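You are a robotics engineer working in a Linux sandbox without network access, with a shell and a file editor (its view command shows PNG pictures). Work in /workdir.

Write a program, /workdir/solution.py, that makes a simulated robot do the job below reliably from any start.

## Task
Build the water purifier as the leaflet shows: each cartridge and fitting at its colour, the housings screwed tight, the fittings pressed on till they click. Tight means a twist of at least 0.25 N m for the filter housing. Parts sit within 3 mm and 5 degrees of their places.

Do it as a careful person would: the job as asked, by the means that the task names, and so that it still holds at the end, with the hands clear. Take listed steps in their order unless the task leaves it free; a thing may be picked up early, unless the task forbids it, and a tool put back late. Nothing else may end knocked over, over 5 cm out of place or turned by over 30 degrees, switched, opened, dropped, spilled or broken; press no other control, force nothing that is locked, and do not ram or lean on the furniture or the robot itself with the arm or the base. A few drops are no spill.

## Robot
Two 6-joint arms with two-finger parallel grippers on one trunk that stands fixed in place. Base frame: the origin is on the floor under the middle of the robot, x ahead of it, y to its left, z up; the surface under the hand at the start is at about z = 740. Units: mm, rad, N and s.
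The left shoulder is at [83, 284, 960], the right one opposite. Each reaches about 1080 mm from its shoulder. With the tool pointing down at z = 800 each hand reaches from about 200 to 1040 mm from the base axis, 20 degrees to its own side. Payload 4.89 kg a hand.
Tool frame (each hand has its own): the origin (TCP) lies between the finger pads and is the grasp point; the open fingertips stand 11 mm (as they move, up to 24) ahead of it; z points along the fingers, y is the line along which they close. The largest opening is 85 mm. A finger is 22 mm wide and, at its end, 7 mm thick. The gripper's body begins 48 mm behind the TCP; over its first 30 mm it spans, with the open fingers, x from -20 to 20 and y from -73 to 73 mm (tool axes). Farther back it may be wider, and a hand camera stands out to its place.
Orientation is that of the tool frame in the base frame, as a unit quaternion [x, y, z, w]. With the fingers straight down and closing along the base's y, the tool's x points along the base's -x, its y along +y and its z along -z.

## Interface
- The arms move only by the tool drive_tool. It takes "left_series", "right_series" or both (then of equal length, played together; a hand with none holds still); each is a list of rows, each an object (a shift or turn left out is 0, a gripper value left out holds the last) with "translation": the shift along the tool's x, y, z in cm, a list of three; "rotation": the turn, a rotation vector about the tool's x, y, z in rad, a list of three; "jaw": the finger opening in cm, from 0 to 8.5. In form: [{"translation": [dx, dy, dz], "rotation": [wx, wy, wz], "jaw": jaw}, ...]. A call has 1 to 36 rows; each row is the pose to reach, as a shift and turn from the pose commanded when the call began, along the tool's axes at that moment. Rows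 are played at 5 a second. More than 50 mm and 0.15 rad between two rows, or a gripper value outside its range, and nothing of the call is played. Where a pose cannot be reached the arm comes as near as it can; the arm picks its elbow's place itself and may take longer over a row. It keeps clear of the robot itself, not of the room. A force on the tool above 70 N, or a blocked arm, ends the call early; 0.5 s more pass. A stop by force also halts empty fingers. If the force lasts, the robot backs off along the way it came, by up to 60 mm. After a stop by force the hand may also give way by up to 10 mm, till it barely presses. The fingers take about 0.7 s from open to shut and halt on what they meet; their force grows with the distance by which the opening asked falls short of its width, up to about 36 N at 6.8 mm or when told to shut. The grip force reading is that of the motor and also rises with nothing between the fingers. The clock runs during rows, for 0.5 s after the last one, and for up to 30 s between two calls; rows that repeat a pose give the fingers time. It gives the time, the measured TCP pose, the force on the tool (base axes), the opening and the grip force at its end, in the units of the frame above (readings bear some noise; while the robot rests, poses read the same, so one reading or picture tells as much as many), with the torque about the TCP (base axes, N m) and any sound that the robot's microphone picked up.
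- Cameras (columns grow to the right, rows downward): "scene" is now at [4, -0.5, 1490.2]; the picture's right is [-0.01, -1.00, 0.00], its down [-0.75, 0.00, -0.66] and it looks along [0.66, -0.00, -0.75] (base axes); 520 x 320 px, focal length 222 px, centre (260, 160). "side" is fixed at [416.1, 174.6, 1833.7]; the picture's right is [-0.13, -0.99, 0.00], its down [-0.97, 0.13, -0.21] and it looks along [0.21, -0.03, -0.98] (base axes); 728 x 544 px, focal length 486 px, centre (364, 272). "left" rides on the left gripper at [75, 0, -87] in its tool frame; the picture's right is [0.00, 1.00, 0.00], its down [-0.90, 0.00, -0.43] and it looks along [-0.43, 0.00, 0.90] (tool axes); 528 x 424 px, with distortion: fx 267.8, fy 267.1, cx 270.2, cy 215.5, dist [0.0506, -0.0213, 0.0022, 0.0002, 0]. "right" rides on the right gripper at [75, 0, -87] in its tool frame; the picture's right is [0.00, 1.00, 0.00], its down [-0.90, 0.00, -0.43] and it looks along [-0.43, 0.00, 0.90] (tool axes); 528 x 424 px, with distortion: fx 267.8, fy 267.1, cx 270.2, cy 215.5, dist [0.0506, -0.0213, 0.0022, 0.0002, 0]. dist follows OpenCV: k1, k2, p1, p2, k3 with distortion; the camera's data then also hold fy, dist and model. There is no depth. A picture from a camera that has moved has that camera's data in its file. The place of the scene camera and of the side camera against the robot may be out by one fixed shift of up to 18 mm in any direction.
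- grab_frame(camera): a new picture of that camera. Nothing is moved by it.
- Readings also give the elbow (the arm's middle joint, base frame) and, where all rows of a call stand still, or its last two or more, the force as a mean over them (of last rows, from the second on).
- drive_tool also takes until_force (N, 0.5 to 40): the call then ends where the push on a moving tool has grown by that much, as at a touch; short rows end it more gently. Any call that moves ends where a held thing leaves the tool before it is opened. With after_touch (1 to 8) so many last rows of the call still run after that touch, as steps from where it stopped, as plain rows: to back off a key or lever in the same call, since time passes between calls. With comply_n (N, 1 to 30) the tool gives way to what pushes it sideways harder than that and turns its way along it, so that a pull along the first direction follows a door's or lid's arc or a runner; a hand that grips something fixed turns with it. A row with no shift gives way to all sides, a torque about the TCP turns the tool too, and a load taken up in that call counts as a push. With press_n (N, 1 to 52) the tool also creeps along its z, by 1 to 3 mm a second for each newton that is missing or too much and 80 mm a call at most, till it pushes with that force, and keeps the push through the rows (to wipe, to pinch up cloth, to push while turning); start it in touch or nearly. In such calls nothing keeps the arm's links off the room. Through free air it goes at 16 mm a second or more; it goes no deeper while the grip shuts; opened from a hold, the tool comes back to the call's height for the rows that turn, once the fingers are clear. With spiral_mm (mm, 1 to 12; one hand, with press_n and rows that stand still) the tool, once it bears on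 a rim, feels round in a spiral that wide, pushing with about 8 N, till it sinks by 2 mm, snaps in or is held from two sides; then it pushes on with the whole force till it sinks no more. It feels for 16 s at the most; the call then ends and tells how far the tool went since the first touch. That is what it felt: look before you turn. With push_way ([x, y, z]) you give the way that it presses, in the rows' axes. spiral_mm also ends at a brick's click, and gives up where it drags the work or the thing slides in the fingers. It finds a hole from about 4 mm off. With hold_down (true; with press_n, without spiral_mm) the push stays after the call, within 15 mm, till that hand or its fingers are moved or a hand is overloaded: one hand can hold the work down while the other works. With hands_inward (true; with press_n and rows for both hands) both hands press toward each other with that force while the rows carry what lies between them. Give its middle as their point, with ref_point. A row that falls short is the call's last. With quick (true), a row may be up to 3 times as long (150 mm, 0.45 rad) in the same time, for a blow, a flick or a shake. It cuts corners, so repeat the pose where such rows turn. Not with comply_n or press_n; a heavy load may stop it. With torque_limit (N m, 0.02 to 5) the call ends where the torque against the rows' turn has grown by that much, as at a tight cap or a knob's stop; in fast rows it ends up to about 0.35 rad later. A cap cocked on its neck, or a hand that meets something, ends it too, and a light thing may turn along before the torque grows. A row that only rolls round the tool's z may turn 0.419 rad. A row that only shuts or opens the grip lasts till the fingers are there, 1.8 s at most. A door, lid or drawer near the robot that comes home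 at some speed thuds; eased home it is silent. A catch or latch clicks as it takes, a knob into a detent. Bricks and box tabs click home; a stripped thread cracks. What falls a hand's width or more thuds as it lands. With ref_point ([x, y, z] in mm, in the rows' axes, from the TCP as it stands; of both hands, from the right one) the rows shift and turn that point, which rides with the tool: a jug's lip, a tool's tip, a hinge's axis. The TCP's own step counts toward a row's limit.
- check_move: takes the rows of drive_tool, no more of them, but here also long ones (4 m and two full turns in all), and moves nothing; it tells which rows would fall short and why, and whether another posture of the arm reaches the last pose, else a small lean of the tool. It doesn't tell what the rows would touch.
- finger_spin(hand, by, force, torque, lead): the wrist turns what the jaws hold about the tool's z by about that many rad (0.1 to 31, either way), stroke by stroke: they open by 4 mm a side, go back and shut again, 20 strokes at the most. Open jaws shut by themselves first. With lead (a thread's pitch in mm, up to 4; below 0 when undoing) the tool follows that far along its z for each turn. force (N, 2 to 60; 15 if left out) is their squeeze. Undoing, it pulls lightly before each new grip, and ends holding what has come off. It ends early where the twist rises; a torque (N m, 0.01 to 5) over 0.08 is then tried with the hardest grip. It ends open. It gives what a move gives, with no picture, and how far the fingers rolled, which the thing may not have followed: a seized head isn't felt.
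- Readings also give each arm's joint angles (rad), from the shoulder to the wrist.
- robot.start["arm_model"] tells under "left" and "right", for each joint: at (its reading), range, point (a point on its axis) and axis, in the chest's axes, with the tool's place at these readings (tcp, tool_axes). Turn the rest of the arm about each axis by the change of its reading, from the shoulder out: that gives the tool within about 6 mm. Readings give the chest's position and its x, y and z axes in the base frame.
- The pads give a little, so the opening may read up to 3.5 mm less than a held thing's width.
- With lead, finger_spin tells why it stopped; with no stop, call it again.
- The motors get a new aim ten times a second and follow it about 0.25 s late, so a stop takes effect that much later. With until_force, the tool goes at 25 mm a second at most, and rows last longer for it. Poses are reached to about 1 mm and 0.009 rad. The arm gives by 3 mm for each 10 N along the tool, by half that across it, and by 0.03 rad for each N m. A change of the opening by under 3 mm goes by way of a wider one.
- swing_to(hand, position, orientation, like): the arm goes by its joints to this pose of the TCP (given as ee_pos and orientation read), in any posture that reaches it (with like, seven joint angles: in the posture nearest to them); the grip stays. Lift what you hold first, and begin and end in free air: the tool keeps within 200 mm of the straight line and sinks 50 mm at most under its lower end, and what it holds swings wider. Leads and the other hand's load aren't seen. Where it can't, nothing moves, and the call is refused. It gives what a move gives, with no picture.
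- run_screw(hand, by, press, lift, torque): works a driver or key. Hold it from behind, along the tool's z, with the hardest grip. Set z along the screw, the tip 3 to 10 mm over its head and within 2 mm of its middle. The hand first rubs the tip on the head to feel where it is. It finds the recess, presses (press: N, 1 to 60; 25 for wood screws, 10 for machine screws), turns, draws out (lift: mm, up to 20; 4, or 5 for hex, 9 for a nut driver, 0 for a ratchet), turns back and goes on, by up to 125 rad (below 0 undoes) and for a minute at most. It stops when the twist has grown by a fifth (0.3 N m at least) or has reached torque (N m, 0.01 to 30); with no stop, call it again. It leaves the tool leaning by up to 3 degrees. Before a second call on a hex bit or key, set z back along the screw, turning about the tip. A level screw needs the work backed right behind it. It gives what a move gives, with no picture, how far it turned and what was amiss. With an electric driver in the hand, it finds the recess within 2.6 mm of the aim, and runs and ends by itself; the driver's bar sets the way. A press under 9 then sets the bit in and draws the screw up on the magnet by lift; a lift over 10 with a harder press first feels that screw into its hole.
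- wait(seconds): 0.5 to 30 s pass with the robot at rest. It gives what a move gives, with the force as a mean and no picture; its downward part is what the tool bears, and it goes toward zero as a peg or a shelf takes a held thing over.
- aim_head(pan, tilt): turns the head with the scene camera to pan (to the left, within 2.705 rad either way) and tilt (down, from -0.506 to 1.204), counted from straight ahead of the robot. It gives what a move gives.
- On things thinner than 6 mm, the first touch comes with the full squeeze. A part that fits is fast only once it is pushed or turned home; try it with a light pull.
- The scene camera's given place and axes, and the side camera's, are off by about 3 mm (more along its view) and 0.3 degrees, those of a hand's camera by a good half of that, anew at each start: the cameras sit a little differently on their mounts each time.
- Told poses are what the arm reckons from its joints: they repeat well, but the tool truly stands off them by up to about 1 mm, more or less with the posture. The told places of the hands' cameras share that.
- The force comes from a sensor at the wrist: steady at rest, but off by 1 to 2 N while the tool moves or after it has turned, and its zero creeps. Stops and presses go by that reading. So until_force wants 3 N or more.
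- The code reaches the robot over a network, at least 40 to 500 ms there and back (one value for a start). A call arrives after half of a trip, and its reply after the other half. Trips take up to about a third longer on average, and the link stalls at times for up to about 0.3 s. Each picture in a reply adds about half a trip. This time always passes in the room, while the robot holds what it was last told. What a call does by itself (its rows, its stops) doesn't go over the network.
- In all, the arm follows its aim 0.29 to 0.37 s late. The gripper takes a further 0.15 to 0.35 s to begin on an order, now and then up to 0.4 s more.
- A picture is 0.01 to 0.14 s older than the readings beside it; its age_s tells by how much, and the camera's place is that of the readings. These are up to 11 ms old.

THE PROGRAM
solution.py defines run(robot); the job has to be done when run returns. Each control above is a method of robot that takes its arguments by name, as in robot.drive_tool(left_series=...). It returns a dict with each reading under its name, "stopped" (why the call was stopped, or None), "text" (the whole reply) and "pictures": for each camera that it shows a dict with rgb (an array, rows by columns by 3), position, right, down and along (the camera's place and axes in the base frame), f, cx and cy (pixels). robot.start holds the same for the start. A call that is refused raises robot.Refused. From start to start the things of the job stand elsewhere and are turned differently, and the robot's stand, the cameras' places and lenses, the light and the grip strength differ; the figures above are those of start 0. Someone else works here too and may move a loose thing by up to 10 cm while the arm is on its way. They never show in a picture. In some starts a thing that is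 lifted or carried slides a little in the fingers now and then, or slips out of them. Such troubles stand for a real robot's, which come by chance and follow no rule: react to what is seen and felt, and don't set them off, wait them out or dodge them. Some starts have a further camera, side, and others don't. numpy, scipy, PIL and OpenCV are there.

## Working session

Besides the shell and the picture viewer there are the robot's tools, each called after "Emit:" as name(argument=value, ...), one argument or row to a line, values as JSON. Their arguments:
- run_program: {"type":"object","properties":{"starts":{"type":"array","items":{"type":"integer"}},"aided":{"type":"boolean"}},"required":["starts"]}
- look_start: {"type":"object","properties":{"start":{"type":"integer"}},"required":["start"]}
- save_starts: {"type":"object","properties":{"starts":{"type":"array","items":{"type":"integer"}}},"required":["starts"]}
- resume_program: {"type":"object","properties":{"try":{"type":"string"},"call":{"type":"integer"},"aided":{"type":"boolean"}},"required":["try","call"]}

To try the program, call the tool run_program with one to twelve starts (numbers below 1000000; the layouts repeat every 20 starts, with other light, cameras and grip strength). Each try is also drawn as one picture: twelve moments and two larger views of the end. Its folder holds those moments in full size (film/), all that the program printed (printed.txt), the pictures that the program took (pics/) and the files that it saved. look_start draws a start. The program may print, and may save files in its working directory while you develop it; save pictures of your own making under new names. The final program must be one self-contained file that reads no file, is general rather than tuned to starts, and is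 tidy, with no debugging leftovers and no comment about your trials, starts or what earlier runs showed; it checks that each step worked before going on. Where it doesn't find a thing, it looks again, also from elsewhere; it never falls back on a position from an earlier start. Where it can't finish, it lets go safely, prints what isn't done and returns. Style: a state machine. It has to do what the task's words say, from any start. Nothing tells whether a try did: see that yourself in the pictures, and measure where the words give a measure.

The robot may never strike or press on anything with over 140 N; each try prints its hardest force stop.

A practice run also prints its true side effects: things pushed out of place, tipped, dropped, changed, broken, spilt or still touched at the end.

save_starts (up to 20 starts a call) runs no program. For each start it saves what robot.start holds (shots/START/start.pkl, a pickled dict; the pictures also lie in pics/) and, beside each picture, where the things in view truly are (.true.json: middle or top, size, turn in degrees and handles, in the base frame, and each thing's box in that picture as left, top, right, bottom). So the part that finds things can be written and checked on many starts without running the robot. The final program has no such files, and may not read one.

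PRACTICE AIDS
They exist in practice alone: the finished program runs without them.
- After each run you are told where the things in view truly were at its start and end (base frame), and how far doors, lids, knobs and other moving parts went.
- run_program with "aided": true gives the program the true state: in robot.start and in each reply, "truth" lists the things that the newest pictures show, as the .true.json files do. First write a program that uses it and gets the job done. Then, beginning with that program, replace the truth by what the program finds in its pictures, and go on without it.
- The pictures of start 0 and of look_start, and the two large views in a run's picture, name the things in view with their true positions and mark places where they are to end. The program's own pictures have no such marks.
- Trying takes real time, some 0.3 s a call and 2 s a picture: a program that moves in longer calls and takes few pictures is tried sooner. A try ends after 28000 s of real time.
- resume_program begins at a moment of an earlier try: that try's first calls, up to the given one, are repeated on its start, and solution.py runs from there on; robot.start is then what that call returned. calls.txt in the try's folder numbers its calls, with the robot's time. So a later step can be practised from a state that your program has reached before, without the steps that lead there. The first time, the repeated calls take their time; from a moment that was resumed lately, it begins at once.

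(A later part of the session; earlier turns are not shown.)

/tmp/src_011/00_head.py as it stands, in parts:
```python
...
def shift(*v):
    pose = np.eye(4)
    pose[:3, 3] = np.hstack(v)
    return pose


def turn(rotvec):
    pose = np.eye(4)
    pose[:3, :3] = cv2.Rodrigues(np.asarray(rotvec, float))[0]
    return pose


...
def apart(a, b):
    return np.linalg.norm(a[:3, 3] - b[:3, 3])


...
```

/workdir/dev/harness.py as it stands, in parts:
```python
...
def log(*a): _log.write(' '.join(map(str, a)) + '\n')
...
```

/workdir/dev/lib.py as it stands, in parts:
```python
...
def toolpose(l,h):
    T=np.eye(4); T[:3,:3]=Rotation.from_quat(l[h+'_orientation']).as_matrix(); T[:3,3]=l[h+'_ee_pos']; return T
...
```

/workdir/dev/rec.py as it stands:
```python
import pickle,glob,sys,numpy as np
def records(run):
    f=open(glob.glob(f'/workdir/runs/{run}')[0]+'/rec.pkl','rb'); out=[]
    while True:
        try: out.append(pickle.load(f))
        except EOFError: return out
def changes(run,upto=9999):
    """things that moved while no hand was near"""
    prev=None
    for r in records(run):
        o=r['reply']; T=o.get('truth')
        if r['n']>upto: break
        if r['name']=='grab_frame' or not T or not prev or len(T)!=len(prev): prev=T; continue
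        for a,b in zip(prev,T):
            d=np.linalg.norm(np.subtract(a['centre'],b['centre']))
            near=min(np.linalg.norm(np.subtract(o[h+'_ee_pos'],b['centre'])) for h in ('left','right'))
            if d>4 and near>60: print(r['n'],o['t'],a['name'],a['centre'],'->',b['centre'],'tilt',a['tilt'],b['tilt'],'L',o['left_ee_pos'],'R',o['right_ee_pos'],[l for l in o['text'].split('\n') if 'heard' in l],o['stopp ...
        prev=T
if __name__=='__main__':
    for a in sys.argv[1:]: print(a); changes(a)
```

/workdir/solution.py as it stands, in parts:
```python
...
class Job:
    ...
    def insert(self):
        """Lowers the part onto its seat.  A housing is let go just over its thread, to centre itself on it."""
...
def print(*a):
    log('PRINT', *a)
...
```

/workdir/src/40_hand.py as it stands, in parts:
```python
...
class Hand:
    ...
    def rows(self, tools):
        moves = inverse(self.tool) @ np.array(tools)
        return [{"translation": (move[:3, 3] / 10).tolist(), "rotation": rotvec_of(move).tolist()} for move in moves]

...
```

```bash
cd /workdir && cat > dev/brief.sh <<'E'
#!/bin/bash
# brief log: plans, troubles, inserts
for r in "$@"; do echo "=== $r"; awk '/^[A-Z_]+ \[/{st=$1} /PRINT|plan |Traceback|Error|^END|^FIND|^RECOVER|thud|crack/{print; next} (st=="INSERT"||st=="PRESS"||st=="SET_DOWN")&&/until_force|press_n/{print; next} (st=="ALIGN"||st=="VERIFY")&&/=>/{print st,$0}' /workdir/runs/$r/log.txt | sed 's/STOP row [0-9]* ([a-z]* hand): the force on the tool changed by as much as was asked; the commanded[ a-z]*  */TOUCH /; s/| base ERR/|/; s/tilt 0\/0 //g' | cut -c1-200; done
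E
chmod +x dev/brief.sh; dev/brief.sh 014_start0 014_start21 014_start25 014_start23
```

```text
=== 014_start0
    plan left tap knob at [550.5 -57.5 753.8] cost 0.3 w27.5 lean 0/0 mount [625.1  13.1 772. ] cpu 0.5
ALIGN     => ERR[ 1.7  0.1 -1.1] tilt 2/0 |[ 0.3 -0.2  1.5] yaw -96.2/-96.0
  26 t53 l 13 {'until_force': 6} p[624.9  14.9 818.4] r0.06 F[ 1.6  0.8 -1.1] Tz-0.03 w27.6 g36 TOUCH 
  27 t55 l 6 {'press_n': 10, 'spiral_mm': 4} p[625.8  14.5 808.9] r0.06 F[1.8 0.2 0.8] Tz-0.02 w27.6 g36 STOP row 6 (left hand): it sank and bears again, or is held from two sides; the commanded pose 
PRINT done: tap knob
VERIFY     => ERR[-0.2  0.5 -0.2] |[-0.1 -0.2  1.5] yaw -96.2/-96.0
    plan right pressure gauge at [ 938.7 -233.1  754.9] cost 1.6 w34 lean 0/0 mount [633.7  82.2 772. ] cpu 0.5
ALIGN     => ERR[ 0.5  0.4 -0.2] yaw -96.3/-94.0 |[-0.1 -0.5  1.5] yaw -96.1/-96.0
  44 t90 r 14 {'until_force': 6} p[632.7  81.4 810.9] r0.39 F[-0.2  0.1  0.7] Tz0.01 w34.4 g36 TOUCH heard: snap
PRINT done: pressure gauge
VERIFY     => ERR[ 0.4 -0.2 -0.2] yaw -96.0/-94.0 |[ 0.9 -0.6  1.5] yaw -96.0/-96.0
    plan right spout at [ 671.9 -291.4  809.5] cost 0.2 w7.9 lean 0/0 mount [619.5 -50.5 772. ] cpu 0.1
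ALIGN     =>  |[ 0.7 -0.4  1.5] yaw -96.2/-96.0
  60 t118 r 14 {'until_force': 6} p[615.1 -49.1 894.2] r0.50 F[-0.7  0.1  1.7] Tz0.0 w7.9 g36 TOUCH 
  61 t126 r 6 {'press_n': 10, 'spiral_mm': 4} p[615.  -48.7 881.9] r0.49 F[-0.2 -0.8  1.2] Tz0.06 w7.9 g36 STOP row 6 (right hand): it sank and bears again, or is held from two sides; the commanded po
PRINT done: spout
VERIFY     =>  |[-0.5  0.3  1.5] yaw -96.5/-96.0
    plan right inlet elbow at [ 566.7 -206.8  760.4] cost 1.7 w32.4 lean 0/0 mount [639.7 145.9 772. ] cpu 0.1
ALIGN     => ERR[-0.7  0.   1. ] yaw -96.2/-97.0 |[-0.1 -0.4  1.5] yaw -96.4/-96.0
  77 t154 r 14 {'until_force': 6} p[640.5 152.1 811.6] r0.73 F[-2.3 -0.7 -1.1] Tz0.01 w32.4 g36 TOUCH heard: snap
PRINT done: inlet elbow
VERIFY     => ERR[-0.2  0.1  0.5] yaw -96.7/-98.0 |[ 0.1 -0.2  1.5] yaw -96.3/-96.0
END t=161.5 real=262 left=[]
=== 014_start21
    plan left tap knob at [487.1 -52.9 753.8] cost 19.6 w27.5 lean 45/50 DETOUR [508.   62.3 752.4] cpu 1.4
ALIGN     => ERR[-0.   0.2  0.7] tilt 85/86 |[0.7 0.6 1.5] yaw -99.5/-100.0
  24 t55 l 14 {'until_force': 6} p[508.1  63.4 767. ] r-0.66 F[-0.2  0.   1.2] Tz-0.01 w27.6 g22 TOUCH 
    plan left tap knob at [508.2  75.5 753.9] cost 7.5 w27.5 lean 40/45 mount [588.4  14.4 772. ] cpu 0.2
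ALIGN     => ERR[ 1.3  0.9 -0.9] tilt 0/5 |[-0.2  0.6  1.5] yaw -99.4/-100.0
  38 t82 l 14 {'until_force': 6} p[574.5   9.2 814.4] r-2.25 F[0.9 0.4 0.8] Tz-0.03 w27.6 g22 TOUCH 
  39 t85 l 6 {'press_n': 10, 'spiral_mm': 4} p[575.1   9.9 801.9] r-2.25 F[-0.2  0.1  0.5] Tz0.0 w27.6 g21 STOP row 6 (left hand): it sank and bears again, or is held from two sides; the commanded pos
PRINT done: tap knob
VERIFY     => ERR[-0.5 -0.6 -0.2] |[0.2 0.4 1.5] yaw -99.6/-100.0
    plan left pressure gauge at [ 589.  -227.3  758.9] cost 1.0 w34 lean 0/0 mount [599.2  81.8 772. ] cpu 0.6
ALIGN     => ERR[-0.1  0.  -0. ] yaw -99.3/-100.0 |[0.4 0.2 1.5] yaw -99.5/-100.0
  55 t114 l 14 {'until_force': 6} p[599.9  81.7 820.6] r0.18 F[-0.7 -0.1 -0.9] Tz0.0 w34.7 g22 TOUCH 
  56 t117 l 6 {'press_n': 10, 'spiral_mm': 4} p[599.2  81.8 811.2] r0.18 F[-0.7  0.3  1. ] Tz0.01 w34.7 g22 STOP row 6 (left hand): it sank and bears again, or is held from two sides; the commanded po
PRINT done: pressure gauge
VERIFY     => ERR[-0.6  0.   1.8] tilt 5/0 yaw -99.5/-101.0 |[0.5 0.7 1.5] yaw -99.5/-100.0
    plan right spout at [ 622.8 -290.5  809.5] cost 0.5 w7.9 lean 0/0 mount [577.6 -49.  772. ] cpu 0.1
    plan right spout at [ 630.9 -290.2  809.5] cost 0.1 w7.9 lean 0/0 mount [577.6 -49.  772. ] cpu 0.1
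FIND [spout] call 67
    plan right spout at [ 622.1 -290.3  809.5] cost 0.1 w7.9 lean 0/0 mount [575.6 -48.7 772. ] cpu 0.0
ALIGN     =>  |[-0.7  0.2  1.5] yaw -99.5/-100.0
  83 t158 r 14 {'until_force': 6} p[568.6 -47.6 882.2] r0.58 F[ 5.9  0.4 -0.6] Tz-0.03 w8.1 g22 TOUCH heard: snap
PRINT done: spout
VERIFY     =>  |[-1.2  0.4  1.5] yaw -99.7/-100.0
    plan right inlet elbow at [ 469.2 -257.4  756.4] cost 2.2 w32.4 lean 0/0 mount [608.8 145.4 772. ] cpu 0.1
ALIGN     => ERR[-0.5  0.1 -0.3] tilt 0/1 yaw -99.9/-100.0 |[-0.6 -0.   1.5] yaw -99.7/-100.0
  99 t190 r 14 {'until_force': 6} p[610.  151.7 819.9] r0.80 F[ 0.3 -1.3 -0.7] Tz-0.01 w32.5 g22 TOUCH 
  100 t192 r 6 {'press_n': 10, 'spiral_mm': 4} p[610.1 151.4 810.4] r0.80 F[ 0.7  1.1 -0.3] Tz0.0 w32.5 g22 STOP row 6 (right hand): it sank and bears again, or is held from two sides; the commanded p
PRINT done: inlet elbow
VERIFY     => ERR[-0.4  0.3 -0.7] yaw -99.4/-100.0 |[-0.4 -0.1  1.5] yaw -99.8/-100.0
END t=199.9 real=313 left=[]
=== 014_start25
    plan right tap knob at [ 419.9 -329.2  757.8] cost 0.9 w27.5 lean 0/0 mount [600.4 -85.2 772. ] cpu 0.7
ALIGN     => ERR[-0.2  0.   0.2] tilt 0/1 |[0.  0.8 1.5] yaw 0.3/0.0
  26 t56 r 14 {'until_force': 6} p[600.3 -84.5 817.4] r-0.96 F[-0.2 -0.1 -1.2] Tz-0.02 w27.7 g40 TOUCH 
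  27 t59 r 6 {'press_n': 10, 'spiral_mm': 4} p[599.8 -84.4 808.6] r-0.96 F[-0.3  0.5  0.6] Tz0.0 w27.7 g40 STOP row 6 (right hand): it sank and bears again, or is held from two sides; the commanded po
PRINT done: tap knob
VERIFY     => ERR[ 0.1 -1.  -0.2] |[0.2 0.6 1.5] yaw 0.1/0.0
    plan right pressure gauge at [ 759.8 -413.9  754.7] cost 9.9 w34 lean 20/45 DETOUR [ 700. -500.  740.] cpu 4.7
ALIGN     => ERR[0.  0.1 0.9] tilt 0/1 yaw -0.1/-57.0 |[0.2 0.6 1.5] yaw 0.1/0.0
  41 t92 r 14 {'until_force': 6} p[ 686.6 -499.8  773.5] r-0.34 F[ 0.5 -0.2  0.8] Tz0.0 w34.3 g40 TOUCH 
    plan right pressure gauge at [ 700.5 -499.8  755.3] cost 0.4 w34 lean 0/0 mount [532.  -84.7 772. ] cpu 0.3
ALIGN     => ERR[ 0.   0.2 -0.4] tilt 1/0 yaw 0.2/0.0 |[0.  0.9 1.5] yaw 0.3/0.0
  55 t121 r 13 {'until_force': 6} p[532.  -85.3 812.4] r-1.46 F[-0.3 -0.1 -0.6] Tz-0.02 w34.6 g40 TOUCH heard: snap
PRINT done: pressure gauge
VERIFY     => ERR[ 0.1  0.3 -0.1] yaw 0.3/0.0 |[0.3 0.8 1.5] yaw 0.3/0.0
    plan right spout at [ 556.7 -322.5  809.5] cost 0.4 w7.9 lean 0/0 mount [665.2 -83.9 772. ] cpu 0.1
ALIGN     =>  |[-0.1  0.6  1.5] yaw 0.2/0.0
  71 t154 r 14 {'until_force': 6} p[664.2 -92.  881.9] r-1.27 F[-0.2  4.3 -0.2] Tz-0.01 w7.9 g40 TOUCH heard: snap
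PRINT done: spout
VERIFY     =>  |[0.4 0.  1.5] yaw 0.2/0.0
    plan left inlet elbow at [ 676.8 -212.4  760.4] cost 8.3 w18.5 lean 20/20 mount [467.8 -85.6 772. ] cpu 0.1
ALIGN     => ERR[-1.8  0.4 -2.1] tilt 8/0 yaw 0.3/1.0 |[1.1 0.6 1.5] yaw 0.4/0.0
  88 t190 l 14 {'until_force': 6} p[460.2 -85.5 821.5] r-2.37 F[ 0.2 -0.1 -0.1] Tz0.01 w18.8 g39 TOUCH 
  89 t197 l 6 {'press_n': 10, 'spiral_mm': 4} p[457.7 -84.9 810. ] r-2.38 F[ 0.4 -0.1  1.3] Tz-0.02 w18.8 g40 STOP row 6 (left hand): it sank and bears again, or is held from two sides; the commanded 
  90 t199 l 6 {'press_n': 18} p[458.3 -85.2 808.9] r-2.37 F[ 0.5  3.5 17.3] Tz0.04 w18.8 g40  heard: snap
PRINT press: the arm fell short of its aim
RECOVER [inlet elbow] call 92
FIND [inlet elbow] call 93
    plan left inlet elbow at [462.4 -86.2 785.5] cost 1.9 w32.4 lean 10/10 mount [468.4 -86.  772. ] cpu 0.1
ALIGN     => ERR[ 0.7  2.2 -2.6] tilt 0/1 yaw 0.2/1.0 |[1.4 1.  1.5] yaw 0.3/0.0
  111 t238 l 14 {'until_force': 6} p[462.1 -88.2 818.3] r2.33 F[1.1 1.  0.7] Tz0.0 w32.3 g40 TOUCH 
  112 t243 l 6 {'press_n': 10, 'spiral_mm': 4} p[461.5 -87.3 807.7] r2.35 F[0.2 0.  1.3] Tz0.02 w32.3 g40 STOP row 6 (left hand): it sank and bears again, or is held from two sides; the commanded pose
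PRINT done: inlet elbow
VERIFY     => ERR[ 0.7  2.1 -2.9] tilt 1/0 yaw 1.2/2.0 |[1.3 1.  1.5] yaw 0.3/0.0
END t=252.0 real=379 left=[]
=== 014_start23
    plan left tap knob at [ 593.1 -210.4  753.8] cost 0.3 w27.5 lean 0/0 mount [ 697.5 -144.5  772. ] cpu 0.7
PRINT grasp: the fingers did not get the tap knob
RECOVER [tap knob] call 22
FIND [tap knob] call 23
    plan right tap knob at [ 644.3 -224.2  753.8] cost 0.3 w27.5 lean 0/0 mount [ 698.6 -143.4  772. ] cpu 0.3
ALIGN     => ERR[0.1 0.5 0.6] |[-0.  -0.4  1.5] yaw -87.4/-87.0
  41 t82 r 14 {'until_force': 6} p[ 699.3 -142.   809.3] r0.43 F[ 0.6  0.1 -1.4] Tz0.02 w27.6 g27 TOUCH heard: snap
PRINT done: tap knob
VERIFY     => ERR[-0.3 -0.4 -0.2] |[-0.4 -0.7  1.5] yaw -87.4/-87.0
    plan right pressure gauge at [604.4 -22.9 754.9] cost 0.5 w34 lean 0/0 mount [695.9 -74.3 772. ] cpu 0.7
ALIGN     => ERR[-0.8 -0.2  1. ] yaw -87.2/-87.0 |[-0.1 -0.8  1.5] yaw -87.3/-87.0
  57 t110 r 14 {'until_force': 6} p[695.7 -74.2 811.4] r0.01 F[0.1 0.3 0.8] Tz-0.02 w34.5 g26 TOUCH heard: snap
PRINT done: pressure gauge
VERIFY     => ERR[-0.2 -0.2 -0.2] yaw -87.5/-87.0 |[-0.4 -0.4  1.5] yaw -87.5/-87.0
    plan right spout at [ 671.8 -441.2  809.5] cost 0.1 w7.9 lean 0/0 mount [ 701.7 -206.8  772. ] cpu 0.1
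ALIGN     =>  |[-0.1 -0.8  1.5] yaw -87.5/-87.0
  73 t139 r 14 {'until_force': 6} p[ 696.9 -207.4  894.6] r0.07 F[-0.4 -0.4  1. ] Tz-0.01 w8.1 g27 TOUCH 
  74 t147 r 6 {'press_n': 10, 'spiral_mm': 4} p[ 698.  -206.1  882. ] r0.08 F[ 1.4 -0.2  0.1] Tz-0.04 w8.1 g27 STOP row 6 (right hand): it sank and bears again, or is held from two sides; the commande
PRINT done: spout
VERIFY     =>  |[-0.1 -0.3  1.5] yaw -87.8/-88.0
    plan right inlet elbow at [ 529.7 -454.7  760.4] cost 3.6 w32.4 lean 0/0 mount [692.9 -10.2 772. ] cpu 0.1
ALIGN     => ERR[0.  0.7 0.2] tilt 0/1 yaw -87.9/-88.0 |[ 0.3 -0.2  1.5] yaw -87.7/-88.0
  90 t180 r 14 {'until_force': 6} p[695.3  -3.4 811. ] r0.36 F[-0.8  0.4  0.6] Tz-0.02 w32.4 g27 TOUCH heard: snap
PRINT done: inlet elbow
VERIFY     => ERR[-0.4  0.4 -0.6] yaw -87.6/-88.0 |[ 0.3 -0.3  1.5] yaw -87.6/-88.0
END t=187.9 real=287 left=[]
```

View /workdir/runs/014_start25/film.png

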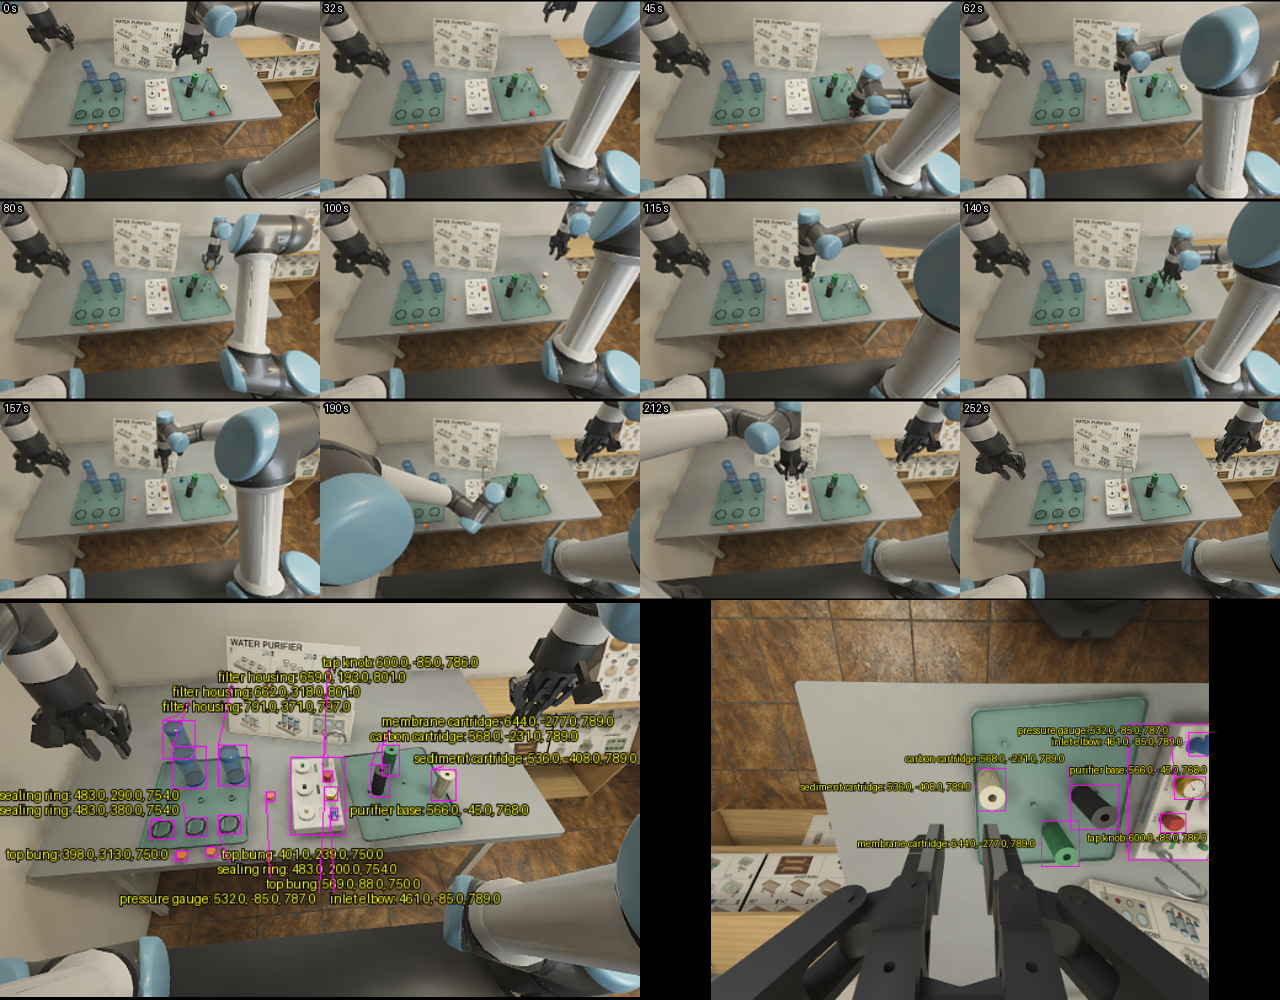

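```bash
cd /workdir && awk '/CHOOSE \[inlet elbow\]/{f=1} f' runs/014_start25/log.txt | cut -c1-210 | head -48; echo; awk '/CHOOSE \[spout\]/{f=1} f' runs/014_start21/log.txt | cut -c1-150 | grep -v " pic " | head -50;  echo; awk '/CHOOSE \[tap/{f=1} f' runs/014_start23/log.txt | cut -c1-150 | grep -v " pic " | head -24; python dev/rec.py 014_start23 014_start0
```

```text
CHOOSE [inlet elbow] call 74
    plan left inlet elbow at [ 676.8 -212.4  760.4] cost 8.3 w18.5 lean 20/20 mount [467.8 -85.6 772. ] cpu 0.1
AIM [inlet elbow] call 74
  75 t164 r 15  p[ 451.  -449.8 1100.1] r-0.43 F[ 2.2  4.3 -0.7] Tz-0.01 w19.5 g0  
  76 t169 l 24  p[ 667.2 -222.8  919.7] r-1.59 F[4.8 5.  0.5] Tz0.01 w85.1 g0  
  77 t171 l 1 jaw30  p[ 667.3 -222.8  919.7] r-1.59 F[4.6 4.7 0.6] Tz0.01 w31.4 g0  
  78 pic left
      fit inlet elbow v1 w3 d[1.3 1.5 0. ] r[0.  0.  1.9] q0.96
  79 t173 l 4  p[ 668.1 -221.6  823.6] r-1.57 F[4.8 4.4 0.9] Tz0.03 w31.4 g0  
  80 pic left
      fit inlet elbow v2 w3 d[-0.5 -0.2  0. ] r[0.  0.  0.3] q0.91
      fit inlet elbow v2 w6 d[0.1 0.1 1.3] r[-0.6  0.7  0.1] q0.91
    => ERR[ 0.6 -0.   0.4] tilt 0/0 yaw 47.4/47.0 | base 
GRASP [inlet elbow] call 80
  81 t179 l 19 {'until_force': 6} p[ 677.2 -211.1  781.9] r-1.58 F[ 0.  -0.3 -0.4] Tz-0.01 w31.4 g0  
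  82 t180 l 1 jaw0  p[ 677.3 -211.2  781.9] r-1.58 F[ 0.  -0.2 -0.8] Tz-0.01 w18.8 g40  
  83 t182 l 4  p[ 677.5 -211.2  817.4] r-1.58 F[ 0.2 -0.3 -0.6] Tz0.01 w18.8 g40  
    => ERR[ 0.5 -0.2 -0.4] tilt 0/0 yaw 47.3/48.0 | base 
CARRY [inlet elbow] call 83
  84 t184 l 8  p[461.  -84.7 960.6] r-2.39 F[ 0.3 -0.1 -0.9] Tz0.01 w18.8 g40  
  85 pic left
      fit base v1 w3 d[1. 1. 0.] r[0.  0.  0.2] q0.98
    => ERR[-0.   0.3 -0.2] tilt 0/0 yaw 0.2/1.0 | base ERR[1.3 1.  1.5] tilt 0/0 yaw 0.4/0.0
ALIGN [inlet elbow] call 85
  86 t187 l 4  p[462.1 -85.7 836.2] r-2.39 F[0.6 0.3 0.3] Tz-0.01 w18.8 g40  
  87 pic left
      fit base v1 w3 d[-0.2 -0.5  0. ] r[ 0.  0. -0.] q0.97
      fit inlet elbow v1 w1 d[-0.2 -0.  -0.1] r[0. 0. 0.] q0.44
      fit inlet elbow v1 w3 d[-1.8 -0.  -1.5] r[-0.  8.  0.] q0.83
    => ERR[-1.8  0.4 -2.1] tilt 8/0 yaw 0.3/1.0 | base ERR[1.1 0.6 1.5] tilt 0/0 yaw 0.4/0.0
INSERT [inlet elbow] call 87
  88 t190 l 14 {'until_force': 6} p[460.2 -85.5 821.5] r-2.37 F[ 0.2 -0.1 -0.1] Tz0.01 w18.8 g39 STOP row 11 (left hand): the force on the tool changed by as much as was asked; the commanded p 
  89 t197 l 6 {'press_n': 10, 'spiral_mm': 4} p[457.7 -84.9 810. ] r-2.38 F[ 0.4 -0.1  1.3] Tz-0.02 w18.8 g40 STOP row 6 (left hand): it sank and bears again, or is held from two sides; the commanded pose  the 
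    => ERR[-1.2 -0.  -2.4] tilt 1/7 yaw 0.2/1.0 | base 
PRESS [inlet elbow] call 89
  90 t199 l 6 {'press_n': 18} p[458.3 -85.2 808.9] r-2.37 F[ 0.5  3.5 17.3] Tz0.04 w18.8 g40  heard: snap
  91 t201 l 1 jaw30  p[458.5 -85.2 808.9] r-2.37 F[-1.  -0.9 -0.8] Tz0.05 w30.4 g0  
  92 t203 l 4  p[437.3 -84.9 840.3] r-2.35 F[ 0.1 -0.2 -1.2] Tz0.0 w30.4 g0  
PRINT press: the arm fell short of its aim
RECOVER [inlet elbow] call 92
  93 t205 l 6  p[417.  -84.1 879. ] r-2.32 F[-0.1 -1.  -1.6] Tz0.05 w30.4 g0  
    => ERR[-1.4 -0.3 -3.5] tilt 0/0 yaw 0.3/1.0 | base 
FIND [inlet elbow] call 93
  94 t210 l 21  p[ 465.3  -21.8 1007.7] r0.33 F[-4.6 -4.  -0.4] Tz0.01 w30.4 g0  
  95 t212 l 3  p[ 469.6  -15.8 1019.3] r0.59 F[-5.4 -5.8 -0.8] Tz-0.03 w30.4 g0  
  96 pic left
  97 t214 l 5  p[ 389.2 -155.  1020.6] r0.85 F[-4.6 -4.7 -1.3] Tz0.01 w30.4 g0  
  98 pic left

CHOOSE [spout] call 59
    plan right spout at [ 622.8 -290.5  809.5] cost 0.5 w7.9 lean 0/0 mount [577.6 -49.  772. ] cpu 0.1
AIM [spout] call 59
  60 t123 l 10  p[ 430.   330.5 1099.9] r-0.12 F[ 0.  -0.3 -0.7] Tz0.0 w45.6 g0  
  61 t126 r 8  p[ 643.6 -290.1  962. ] r-0.01 F[-0.1 -0.6  0.5] Tz0.0 w85.2 g0  
  62 t127 r 1 jaw20  p[ 643.6 -290.2  962.2] r-0.01 F[ 0.3 -0.5  0.6] Tz0.0 w20.5 g0  
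      fit spout v1 w3 d[8.1 0.3 0. ] r[ 0.   0.  -1.3] q0.38
    =>  | base 
CHOOSE [spout] call 63
    plan right spout at [ 630.9 -290.2  809.5] cost 0.1 w7.9 lean 0/0 mount [577.6 -49.  772. ] cpu 0.1
AIM [spout] call 63
  64 t129 r 2  p[ 651.4 -290.3  961.6] r0.02 F[-0.1 -0.5  0.8] Tz0.0 w20.5 g0  
      fit spout v1 w3 d[ 1.5 -0.3  0. ] r[0.  0.  1.2] q0.38
  66 t131 r 2  p[ 652.6 -290.2  921.9] r-0.01 F[-0.1  0.2 -0.1] Tz0.0 w20.5 g0  
      fit spout v2 w3 d[3.9 0.2 0. ] r[ 0.   0.  -0.3] q0.30
      fit spout v2 w6 d[  5.3  -2.  -13. ] r[-2.2  2.4  7.7] q0.32
    =>  | base 
FIND [spout] call 67
  68 t133 r 4  p[ 642.3 -220.8 1020.2] r0.12 F[-0.5 -0.2 -0.2] Tz0.0 w20.5 g0  
  70 t135 r 5  p[ 562.5 -361.1 1019.5] r-0.15 F[-0.4 -0.8  0.7] Tz0.0 w20.5 g0  
      fit base v2 w3 d[-1.6  0.   0. ] r[ 0.   0.  -0.3] q0.76
      fit spout v2 w3 d[-10.2   0.2   0. ] r[0.  0.  0.9] q0.66
      fit spout v2 w6 d[-2.  -0.6 -0.9] r[-0.  -3.8  0.6] q0.78
    =>  | base 
CHOOSE [spout] call 71
    plan right spout at [ 622.1 -290.3  809.5] cost 0.1 w7.9 lean 0/0 mount [575.6 -48.7 772. ] cpu 0.0
AIM [spout] call 71
  72 t137 r 4  p[ 642.5 -289.1  961.6] r-0.02 F[-0.2  0.  -0.4] Tz0.0 w20.5 g0  
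      fit spout v1 w3 d[ 1.1 -0.2  0. ] r[ 0.   0.  -0.3] q0.67
  74 t139 r 2  p[ 643.1 -291.   921.5] r-0.02 F[ 0.4 -0.5  0. ] Tz0.01 w20.5 g0  
      fit spout v2 w3 d[-0.  -0.1  0. ] r[ 0.  0. -0.] q0.66
      fit spout v2 w6 d[-0.3  0.  -3.9] r[ 0.2 -2.2 -0.2] q0.74
    =>  | base 
GRASP [spout] call 75
  76 t146 r 28 {'until_force': 6} p[ 643.5 -289.7  854.4] r-0.02 F[0.1 0.6 0.1] Tz0.0 w20.5 g0  
  77 t148 r 1 jaw0  p[ 643.5 -289.8  854.6] r-0.02 F[ 0.1 -0.8  0.1] Tz0.0 w8.1 g22  
  78 t149 r 4  p[ 643.6 -289.9  889.2] r-0.02 F[-0.1  0.  -0.5] Tz-0.02 w8.1 g22  
    =>  | base 
CARRY [spout] call 78
  79 t152 r 8  p[ 570.   -46.3 1020.5] r0.59 F[-0.6  0.2 -0.4] Tz-0.04 w8.1 g22  
      fit base v1 w3 d[-0.1  0.   0. ] r[0.  0.  0.1] q0.69
    =>  | base ERR[-1.2  0.8  1.5] tilt 0/0 yaw -99.7/-100.0
ALIGN [spout] call 80
  81 t154 r 4  p[569.1 -48.7 909. ] r0.59 F[-0.8 -0.1 -0.5] Tz0.0 w8.1 g22  
      fit base v1 w3 d[ 0.5 -0.5  0. ] r[0.  0.  0.1] q0.86
      fit spout v1 w1 d[ 2.9 -0.5  0. ] r[-0. -0.  0.] q0.65
      fit spout v1 w3 d[-0.2  0.  -0.7] r[-0.1 -0.6  0. ] q0.65
    =>  | base ERR[-0.7  0.2  1.5] tilt 0/0 yaw -99.5/-100.0
INSERT [spout] call 82
  83 t158 r 14 {'until_force': 6} p[568.6 -47.6 882.2] r0.58 F[ 5.9  0.4 -0.6] Tz-0.03 w8.1 g22 STOP row 14 (right hand): the force on the tool change

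CHOOSE [tap knob] call 12
    plan left tap knob at [ 593.1 -210.4  753.8] cost 0.3 w27.5 lean 0/0 mount [ 697.5 -144.5  772. ] cpu 0.7
AIM [tap knob] call 12
  13 t31 r 8  p[ 449.8 -448.9 1100.3] r-0.42 F[0.2 0.2 0.5] Tz0.02 w85.2 g0  
  14 t34 l 10  p[ 593.7 -212.2  920.7] r0.44 F[ 0.1  0.  -0.2] Tz0.01 w85.2 g0  
  15 t36 l 1 jaw40  p[ 593.6 -212.1  920.7] r0.44 F[ 0.4 -0.1 -0.2] Tz0.02 w39.9 g0  
      fit tap knob v1 w2 d[-0.7  0.5  0. ] r[0. 0. 0.] q0.81
  17 t38 l 4  p[ 591.7 -209.1  814.2] r0.44 F[ 0.2 -0.1  0.1] Tz0.02 w39.9 g0  
      fit tap knob v2 w2 d[ 0. -0.  0.] r[0. 0. 0.] q0.39
      fit tap knob v2 w5 d[ 2.6 -1.1 -8.9] r[-2.1  5.3  0. ] q0.45
    => ERR[-52.5  13.1   0.8] tilt 0/0 | base 
GRASP [tap knob] call 18
  19 t42 l 16 {'until_force': 6} p[ 592.8 -210.3  777.4] r0.45 F[-0.1  0.2  0.4] Tz0.0 w39.9 g0  
  20 t44 l 1 jaw0  p[ 592.8 -210.3  777.3] r0.45 F[-0.1  0.   0.6] Tz-0.01 w0.0 g21  
  21 t46 l 1 jaw40  p[ 592.8 -210.3  777.3] r0.45 F[0.  0.1 0.4] Tz-0.01 w39.9 g0  
  22 t48 l 4  p[ 593.  -210.3  813.6] r0.45 F[-0.1  0.  -0.5] Tz-0.04 w39.9 g0  
PRINT grasp: the fingers did not get the tap knob
RECOVER [tap knob] call 22
  23 t50 l 5  p[ 592.8 -210.5  850.3] r0.45 F[ 0.2 -0.1 -0.3] Tz-0.04 w39.9 g0  
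    => ERR[-52.3  12.7   1.2] tilt 0/0 | base 
FIND [tap knob] call 23
  24 t54 l 15  p[ 430.1  330.7 1099.1] r-0.12 F[-0.3 -0.3  0. ] Tz-0.02 w39.9 g0  
  25 t56 r 9  p[ 602.3 -139.6 1019.9] r0.26 F[-0.1 -0.6  0.4] Tz0.03 w85.2 g0  
  27 t58 r 5  p[ 522.5 -280.5 1020.4] r0.00 F[0.9 0.2 0.2] Tz0.0 w85.2 g0  
014_start23
17 37.9 tap knob [594.0, -209.0, 753.0] -> [645.0, -223.0, 753.0] tilt 0 0 L [591.7, -209.1, 814.2] R [449.9, -448.5, 1100.5] [] None
014_start0
```

```bash
cd /workdir && cat > /tmp/a.py <<'E'
import sys; sys.path.insert(0,'/workdir/dev')
from rec import *
for r in records('014_start25'):
    if r['n'] in (27,92,94): print(r['n'], r['reply']['text'],'\n', {k:v for k,v in r['reply'].items() if k not in('text','truth')}.keys())
E
python /tmp/a.py; grep -l check_move dev/*.py runs/*/solution.py; grep -h -A6 "def chk\|check_move" dev/xlib*.py | head -30; grep -rh -i "short\|would" runs/00*/printed.txt runs/00*/log.txt 2>/dev/null | cut -c1-300 | sort | uniq -c | sort -rn | head -20
```

```text
27 t: 58.8
left_ee_pos: [430.7, 329.5, 1100.8]
left_orientation: [0.003, 1.0, -0.001, 0.0]
left_ft_force: [0.9, 0.1, 0.5]
left_mean force: [0.26, 0.1, 0.19]
left_wrist_torque: [0.0, 0.14, 0.01]
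left_width: 85.1
left_finger_force: 0.1
left_joint angles: [-0.12, -0.321, 0.0, 1.944, 1.621, 1.569, -0.124]
left_elbow: [-73.1, 397.0, 1362.9]
right_ee_pos: [599.8, -84.4, 808.6]
right_orientation: [-0.61, 0.793, -0.005, 0.002]
right_ft_force: [-0.3, 0.5, 0.6]
right_mean force: [-2.0, -0.64, 4.76]
right_wrist_torque: [-0.01, -0.11, 0.0]
right_width: 27.7
right_finger_force: 39.5
right_joint angles: [0.347, 0.578, 0.0, 1.74, 2.327, 1.578, -0.965]
right_elbow: [276.2, -334.9, 1315.9]
right joints allow a turn about the tool's z of: [4.014, -2.094]
the right tool went since the first touch: [-0.8, -0.2, -0.9]
chest position: [0.2, -0.2, 960.0]
chest axes: [[1.0, 0.0, 0.0], [0.0, 1.0, 0.0], [0.0, 0.0, 1.0]]
head pan, tilt: [-0.093, 0.929]
heard: snap
stopped in row 6 (right hand): it sank and bears again, or is held from two sides; the commanded pose is now the measured one 
 dict_keys(['stopped', 't', 'left_ee_pos', 'left_orientation', 'left_ft_force', 'left_mean force', 'left_wrist_torque', 'left_width', 'left_finger_force', 'left_joint angles', 'left_elbow', 'right_ee_pos', 'right_orientation', 'right_ft_force', 'right_mean force', 'right_wrist_torque', 'right_width', 'right_finger_force', 'right_joint angles', 'right_elbow', "right joints allow a turn about the tool's z of", 'the right tool went since the first touch', 'chest position', 'chest axes', 'head pan, tilt', 'heard', 'stopped in row 6 (right hand)'])
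92 t: 203.0
left_ee_pos: [437.3, -84.9, 840.3]
left_orientation: [0.971, 0.003, 0.238, 0.001]
left_ft_force: [0.1, -0.2, -1.2]
left_wrist_torque: [0.03, -0.07, 0.0]
left_width: 30.4
left_finger_force: 0.0
left_joint angles: [0.85, 0.527, 0.0, 1.936, 2.794, 1.925, -2.346]
left_elbow: [196.0, 254.9, 1327.1]
right_ee_pos: [450.7, -449.8, 1100.3]
right_orientation: [-0.003, 1.0, -0.001, -0.002]
right_ft_force: [2.4, 3.9, -0.4]
right_wrist_torque: [-0.69, 0.27, -0.01]
right_width: 19.5
right_finger_force: 0.0
right_joint angles: [-0.422, -0.291, 0.0, 1.923, 1.63, 1.574, -0.428]
right_elbow: [-48.0, -364.0, 1367.1]
left joints allow a turn about the tool's z of: [0.698, -5.411]
chest position: [0.2, -0.2, 960.0]
chest axes: [[1.0, 0.0, 0.0], [0.0, 1.0, 0.0], [0.0, 0.0, 1.0]]
head pan, tilt: [-0.093, 0.929] 
 dict_keys(['stopped', 't', 'left_ee_pos', 'left_orientation', 'left_ft_force', 'left_wrist_torque', 'left_width', 'left_finger_force', 'left_joint angles', 'left_elbow', 'right_ee_pos', 'right_orientation', 'right_ft_force', 'right_wrist_torque', 'right_width', 'right_finger_force', 'right_joint angles', 'right_elbow', "left joints allow a turn about the tool's z of", 'chest position', 'chest axes', 'head pan, tilt'])
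94 t: 210.3
left_ee_pos: [465.3, -21.8, 1007.7]
left_orientation: [0.139, 0.99, 0.001, 0.021]
left_ft_force: [-4.6, -4.0, -0.4]
left_wrist_torque: [0.67, -0.59, 0.01]
left_width: 30.4
left_finger_force: 0.0
left_joint angles: [0.611, 0.251, 0.0, 1.646, 1.932, 1.59, 0.332]
left_elbow: [143.0, 354.1, 1371.9]
right_ee_pos: [450.8, -449.9, 1100.3]
right_orientation: [-0.003, 1.0, -0.001, -0.002]
right_ft_force: [2.6, 4.2, -1.0]
right_wrist_torque: [-0.72, 0.28, -0.01]
right_width: 19.5
right_finger_force: 0.0
right_joint angles: [-0.422, -0.291, 0.0, 1.923, 1.63, 1.574, -0.428]
right_elbow: [-48.0, -364.0, 1367.1]
left joints allow a turn about the tool's z of: [3.316, -2.618]
chest position: [0.2, -0.2, 960.0]
chest axes: [[1.0, 0.0, 0.0], [0.0, 1.0, 0.0], [0.0, 0.0, 1.0]]
head pan, tilt: [-0.093, 0.929] 
 dict_keys(['stopped', 't', 'left_ee_pos', 'left_orientation', 'left_ft_force', 'left_wrist_torque', 'left_width', 'left_finger_force', 'left_joint angles', 'left_elbow', 'right_ee_pos', 'right_orientation', 'right_ft_force', 'right_wrist_torque', 'right_width', 'right_finger_force', 'right_joint angles', 'right_elbow', "left joints allow a turn about the tool's z of", 'chest position', 'chest axes', 'head pan, tilt'])
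dev/x1.py
runs/002_start0/solution.py
      1 {'stopped': None, 'text': 'right hand would fall short: row 1 (row 1: joint 3 at its end (1 is at the shoulder); short by 446.0 mm and 0.0 rad; no clear posture reaches the last pose from here)', 'right hand would fall short': 'row 1 (row 1: joint 3 at its end (1 is at the shoulder); short by 446.0 
```

```bash
cd /workdir && cat > /tmp/a.py <<'E'
import sys; sys.path.insert(0,'/workdir/dev')
from rec import *
from lib import *
for run in ('014_start25','011_start0','011_start22','014_start21'):
  for h in ('left','right'):
    cmd=None; A=[];B=[]; prev=None
    for r in records(run):
        o=r['reply']
        if r['name']!='drive_tool' or r['n']>165: continue
        T=toolpose(o,h); rows=r['args'].get(h+'_series')
        if cmd is None: cmd=T; prev=T; continue
        if rows:
            w=rows[-1]; M=shift(np.array(w.get('translation',[0,0,0]))*10)@turn(w.get('rotation',[0,0,0]))
            if o['stopped'] : cmd=T
            else:
                cmd=cmd@M
                if 'jaw' not in w: A.append(apart(cmd,T)); B.append(apart(prev@M,T))
                if run=='014_start25' and h=='left': print(r['n'],(T-cmd)[:3,3],(T-prev@M)[:3,3])
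        prev=T
    print(run,h,'chain',np.percentile(A,[50,90,100]),'from measured',np.percentile(B,[50,90,100]))
E
OMP_NUM_THREADS=1 python /tmp/a.py
```

```text
4 [ 0.2 -0.6  0.1] [ 0.2 -0.6  0.1]
7 [-0.86 -0.42  0.76] [-0.1  0.1  1.1]
10 [-1.    0.74  0.2 ] [-0.2  1.7 -1.1]
13 [-0.5   0.24  0.52] [ 0.5 -0.5  0.8]
76 [-2.46 -1.71  2.91] [ 0.79  0.31 -0.4 ]
77 [-2.36 -1.71  2.91] [0.1 0.  0. ]
79 [-2.32 -1.62  3.1 ] [0.19 0.2  0.19]
81 [-2.72 -1.96  2.78] [-0.42 -0.1  -0.26]
82 [-2.62 -2.06  2.78] [ 0.1 -0.1  0. ]
83 [-2.46 -1.93  3.28] [0.2 0.  0.5]
84 [-2.01  0.39  1.92] [ 0.13  0.92 -0.63]
86 [-1.91 -0.92  1.96] [ 0.12 -0.74  0.04]
90 [ 0.6 -0.3 -1.1] [ 0.6 -0.3 -1.1]
91 [ 0.8 -0.3 -1.1] [0.2 0.  0. ]
92 [-0.1  -0.13 -8.62] [-0.58  0.19 -7.35]
93 [-0.1   0.54 -8.84] [-0.    0.78 -0.22]
94 [-0.01 -0.03 -8.79] [ 0.24 -0.5  -0.04]
95 [-0.06 -0.49 -9.5 ] [-0.04 -0.48 -0.7 ]
97 [-0.45 -0.21 -9.09] [-0.44  0.32  0.6 ]
99 [-0.09 -0.21 -9.04] [ 0.57 -0.36  0.  ]
100 [-0.09 -0.31 -9.04] [ 0.  -0.1  0. ]
102 [-0.56  0.14 -9.2 ] [-0.4   0.37 -0.16]
104 [ 0.16 -0.01 -8.97] [ 0.82 -0.16  0.22]
105 [-0.94  0.19 -8.77] [-1.1  0.2  0.2]
106 [-0.82  0.3  -9.57] [ 0.1  0.1 -0.8]
107 [-0.39 -0.02 -9.17] [ 0.03 -0.36  0.4 ]
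109 [-0.1  -0.31 -9.31] [ 0.31 -0.38 -0.14]
113 [0. 0. 0.] [0. 0. 0.]
114 [-0.12  0.05 -0.19] [-0.12  0.05 -0.19]
116 [-0.62  0.35 -0.29] [-0.5  0.3 -0.1]
014_start25 left chain [4.44 9.28 9.61] from measured [0.78 1.24 7.38]
014_start25 right chain [0.85 2.08 5.17] from measured [0.77 1.31 2.97]
011_start0 left chain [0.67 1.34 1.54] from measured [0.69 1.35 2.37]
011_start0 right chain [0.91 1.59 2.59] from measured [0.57 1.18 2.18]
011_start22 left chain [1.17 1.81 1.94] from measured [1.47 1.87 2.03]
011_start22 right chain [0.76 1.83 2.3 ] from measured [0.72 1.54 3.11]
014_start21 left chain [0.62 1.13 1.44] from measured [0.64 1.23 1.52]
014_start21 right chain [1.29 2.76 3.06] from measured [0.79 1.65 2.59]
```

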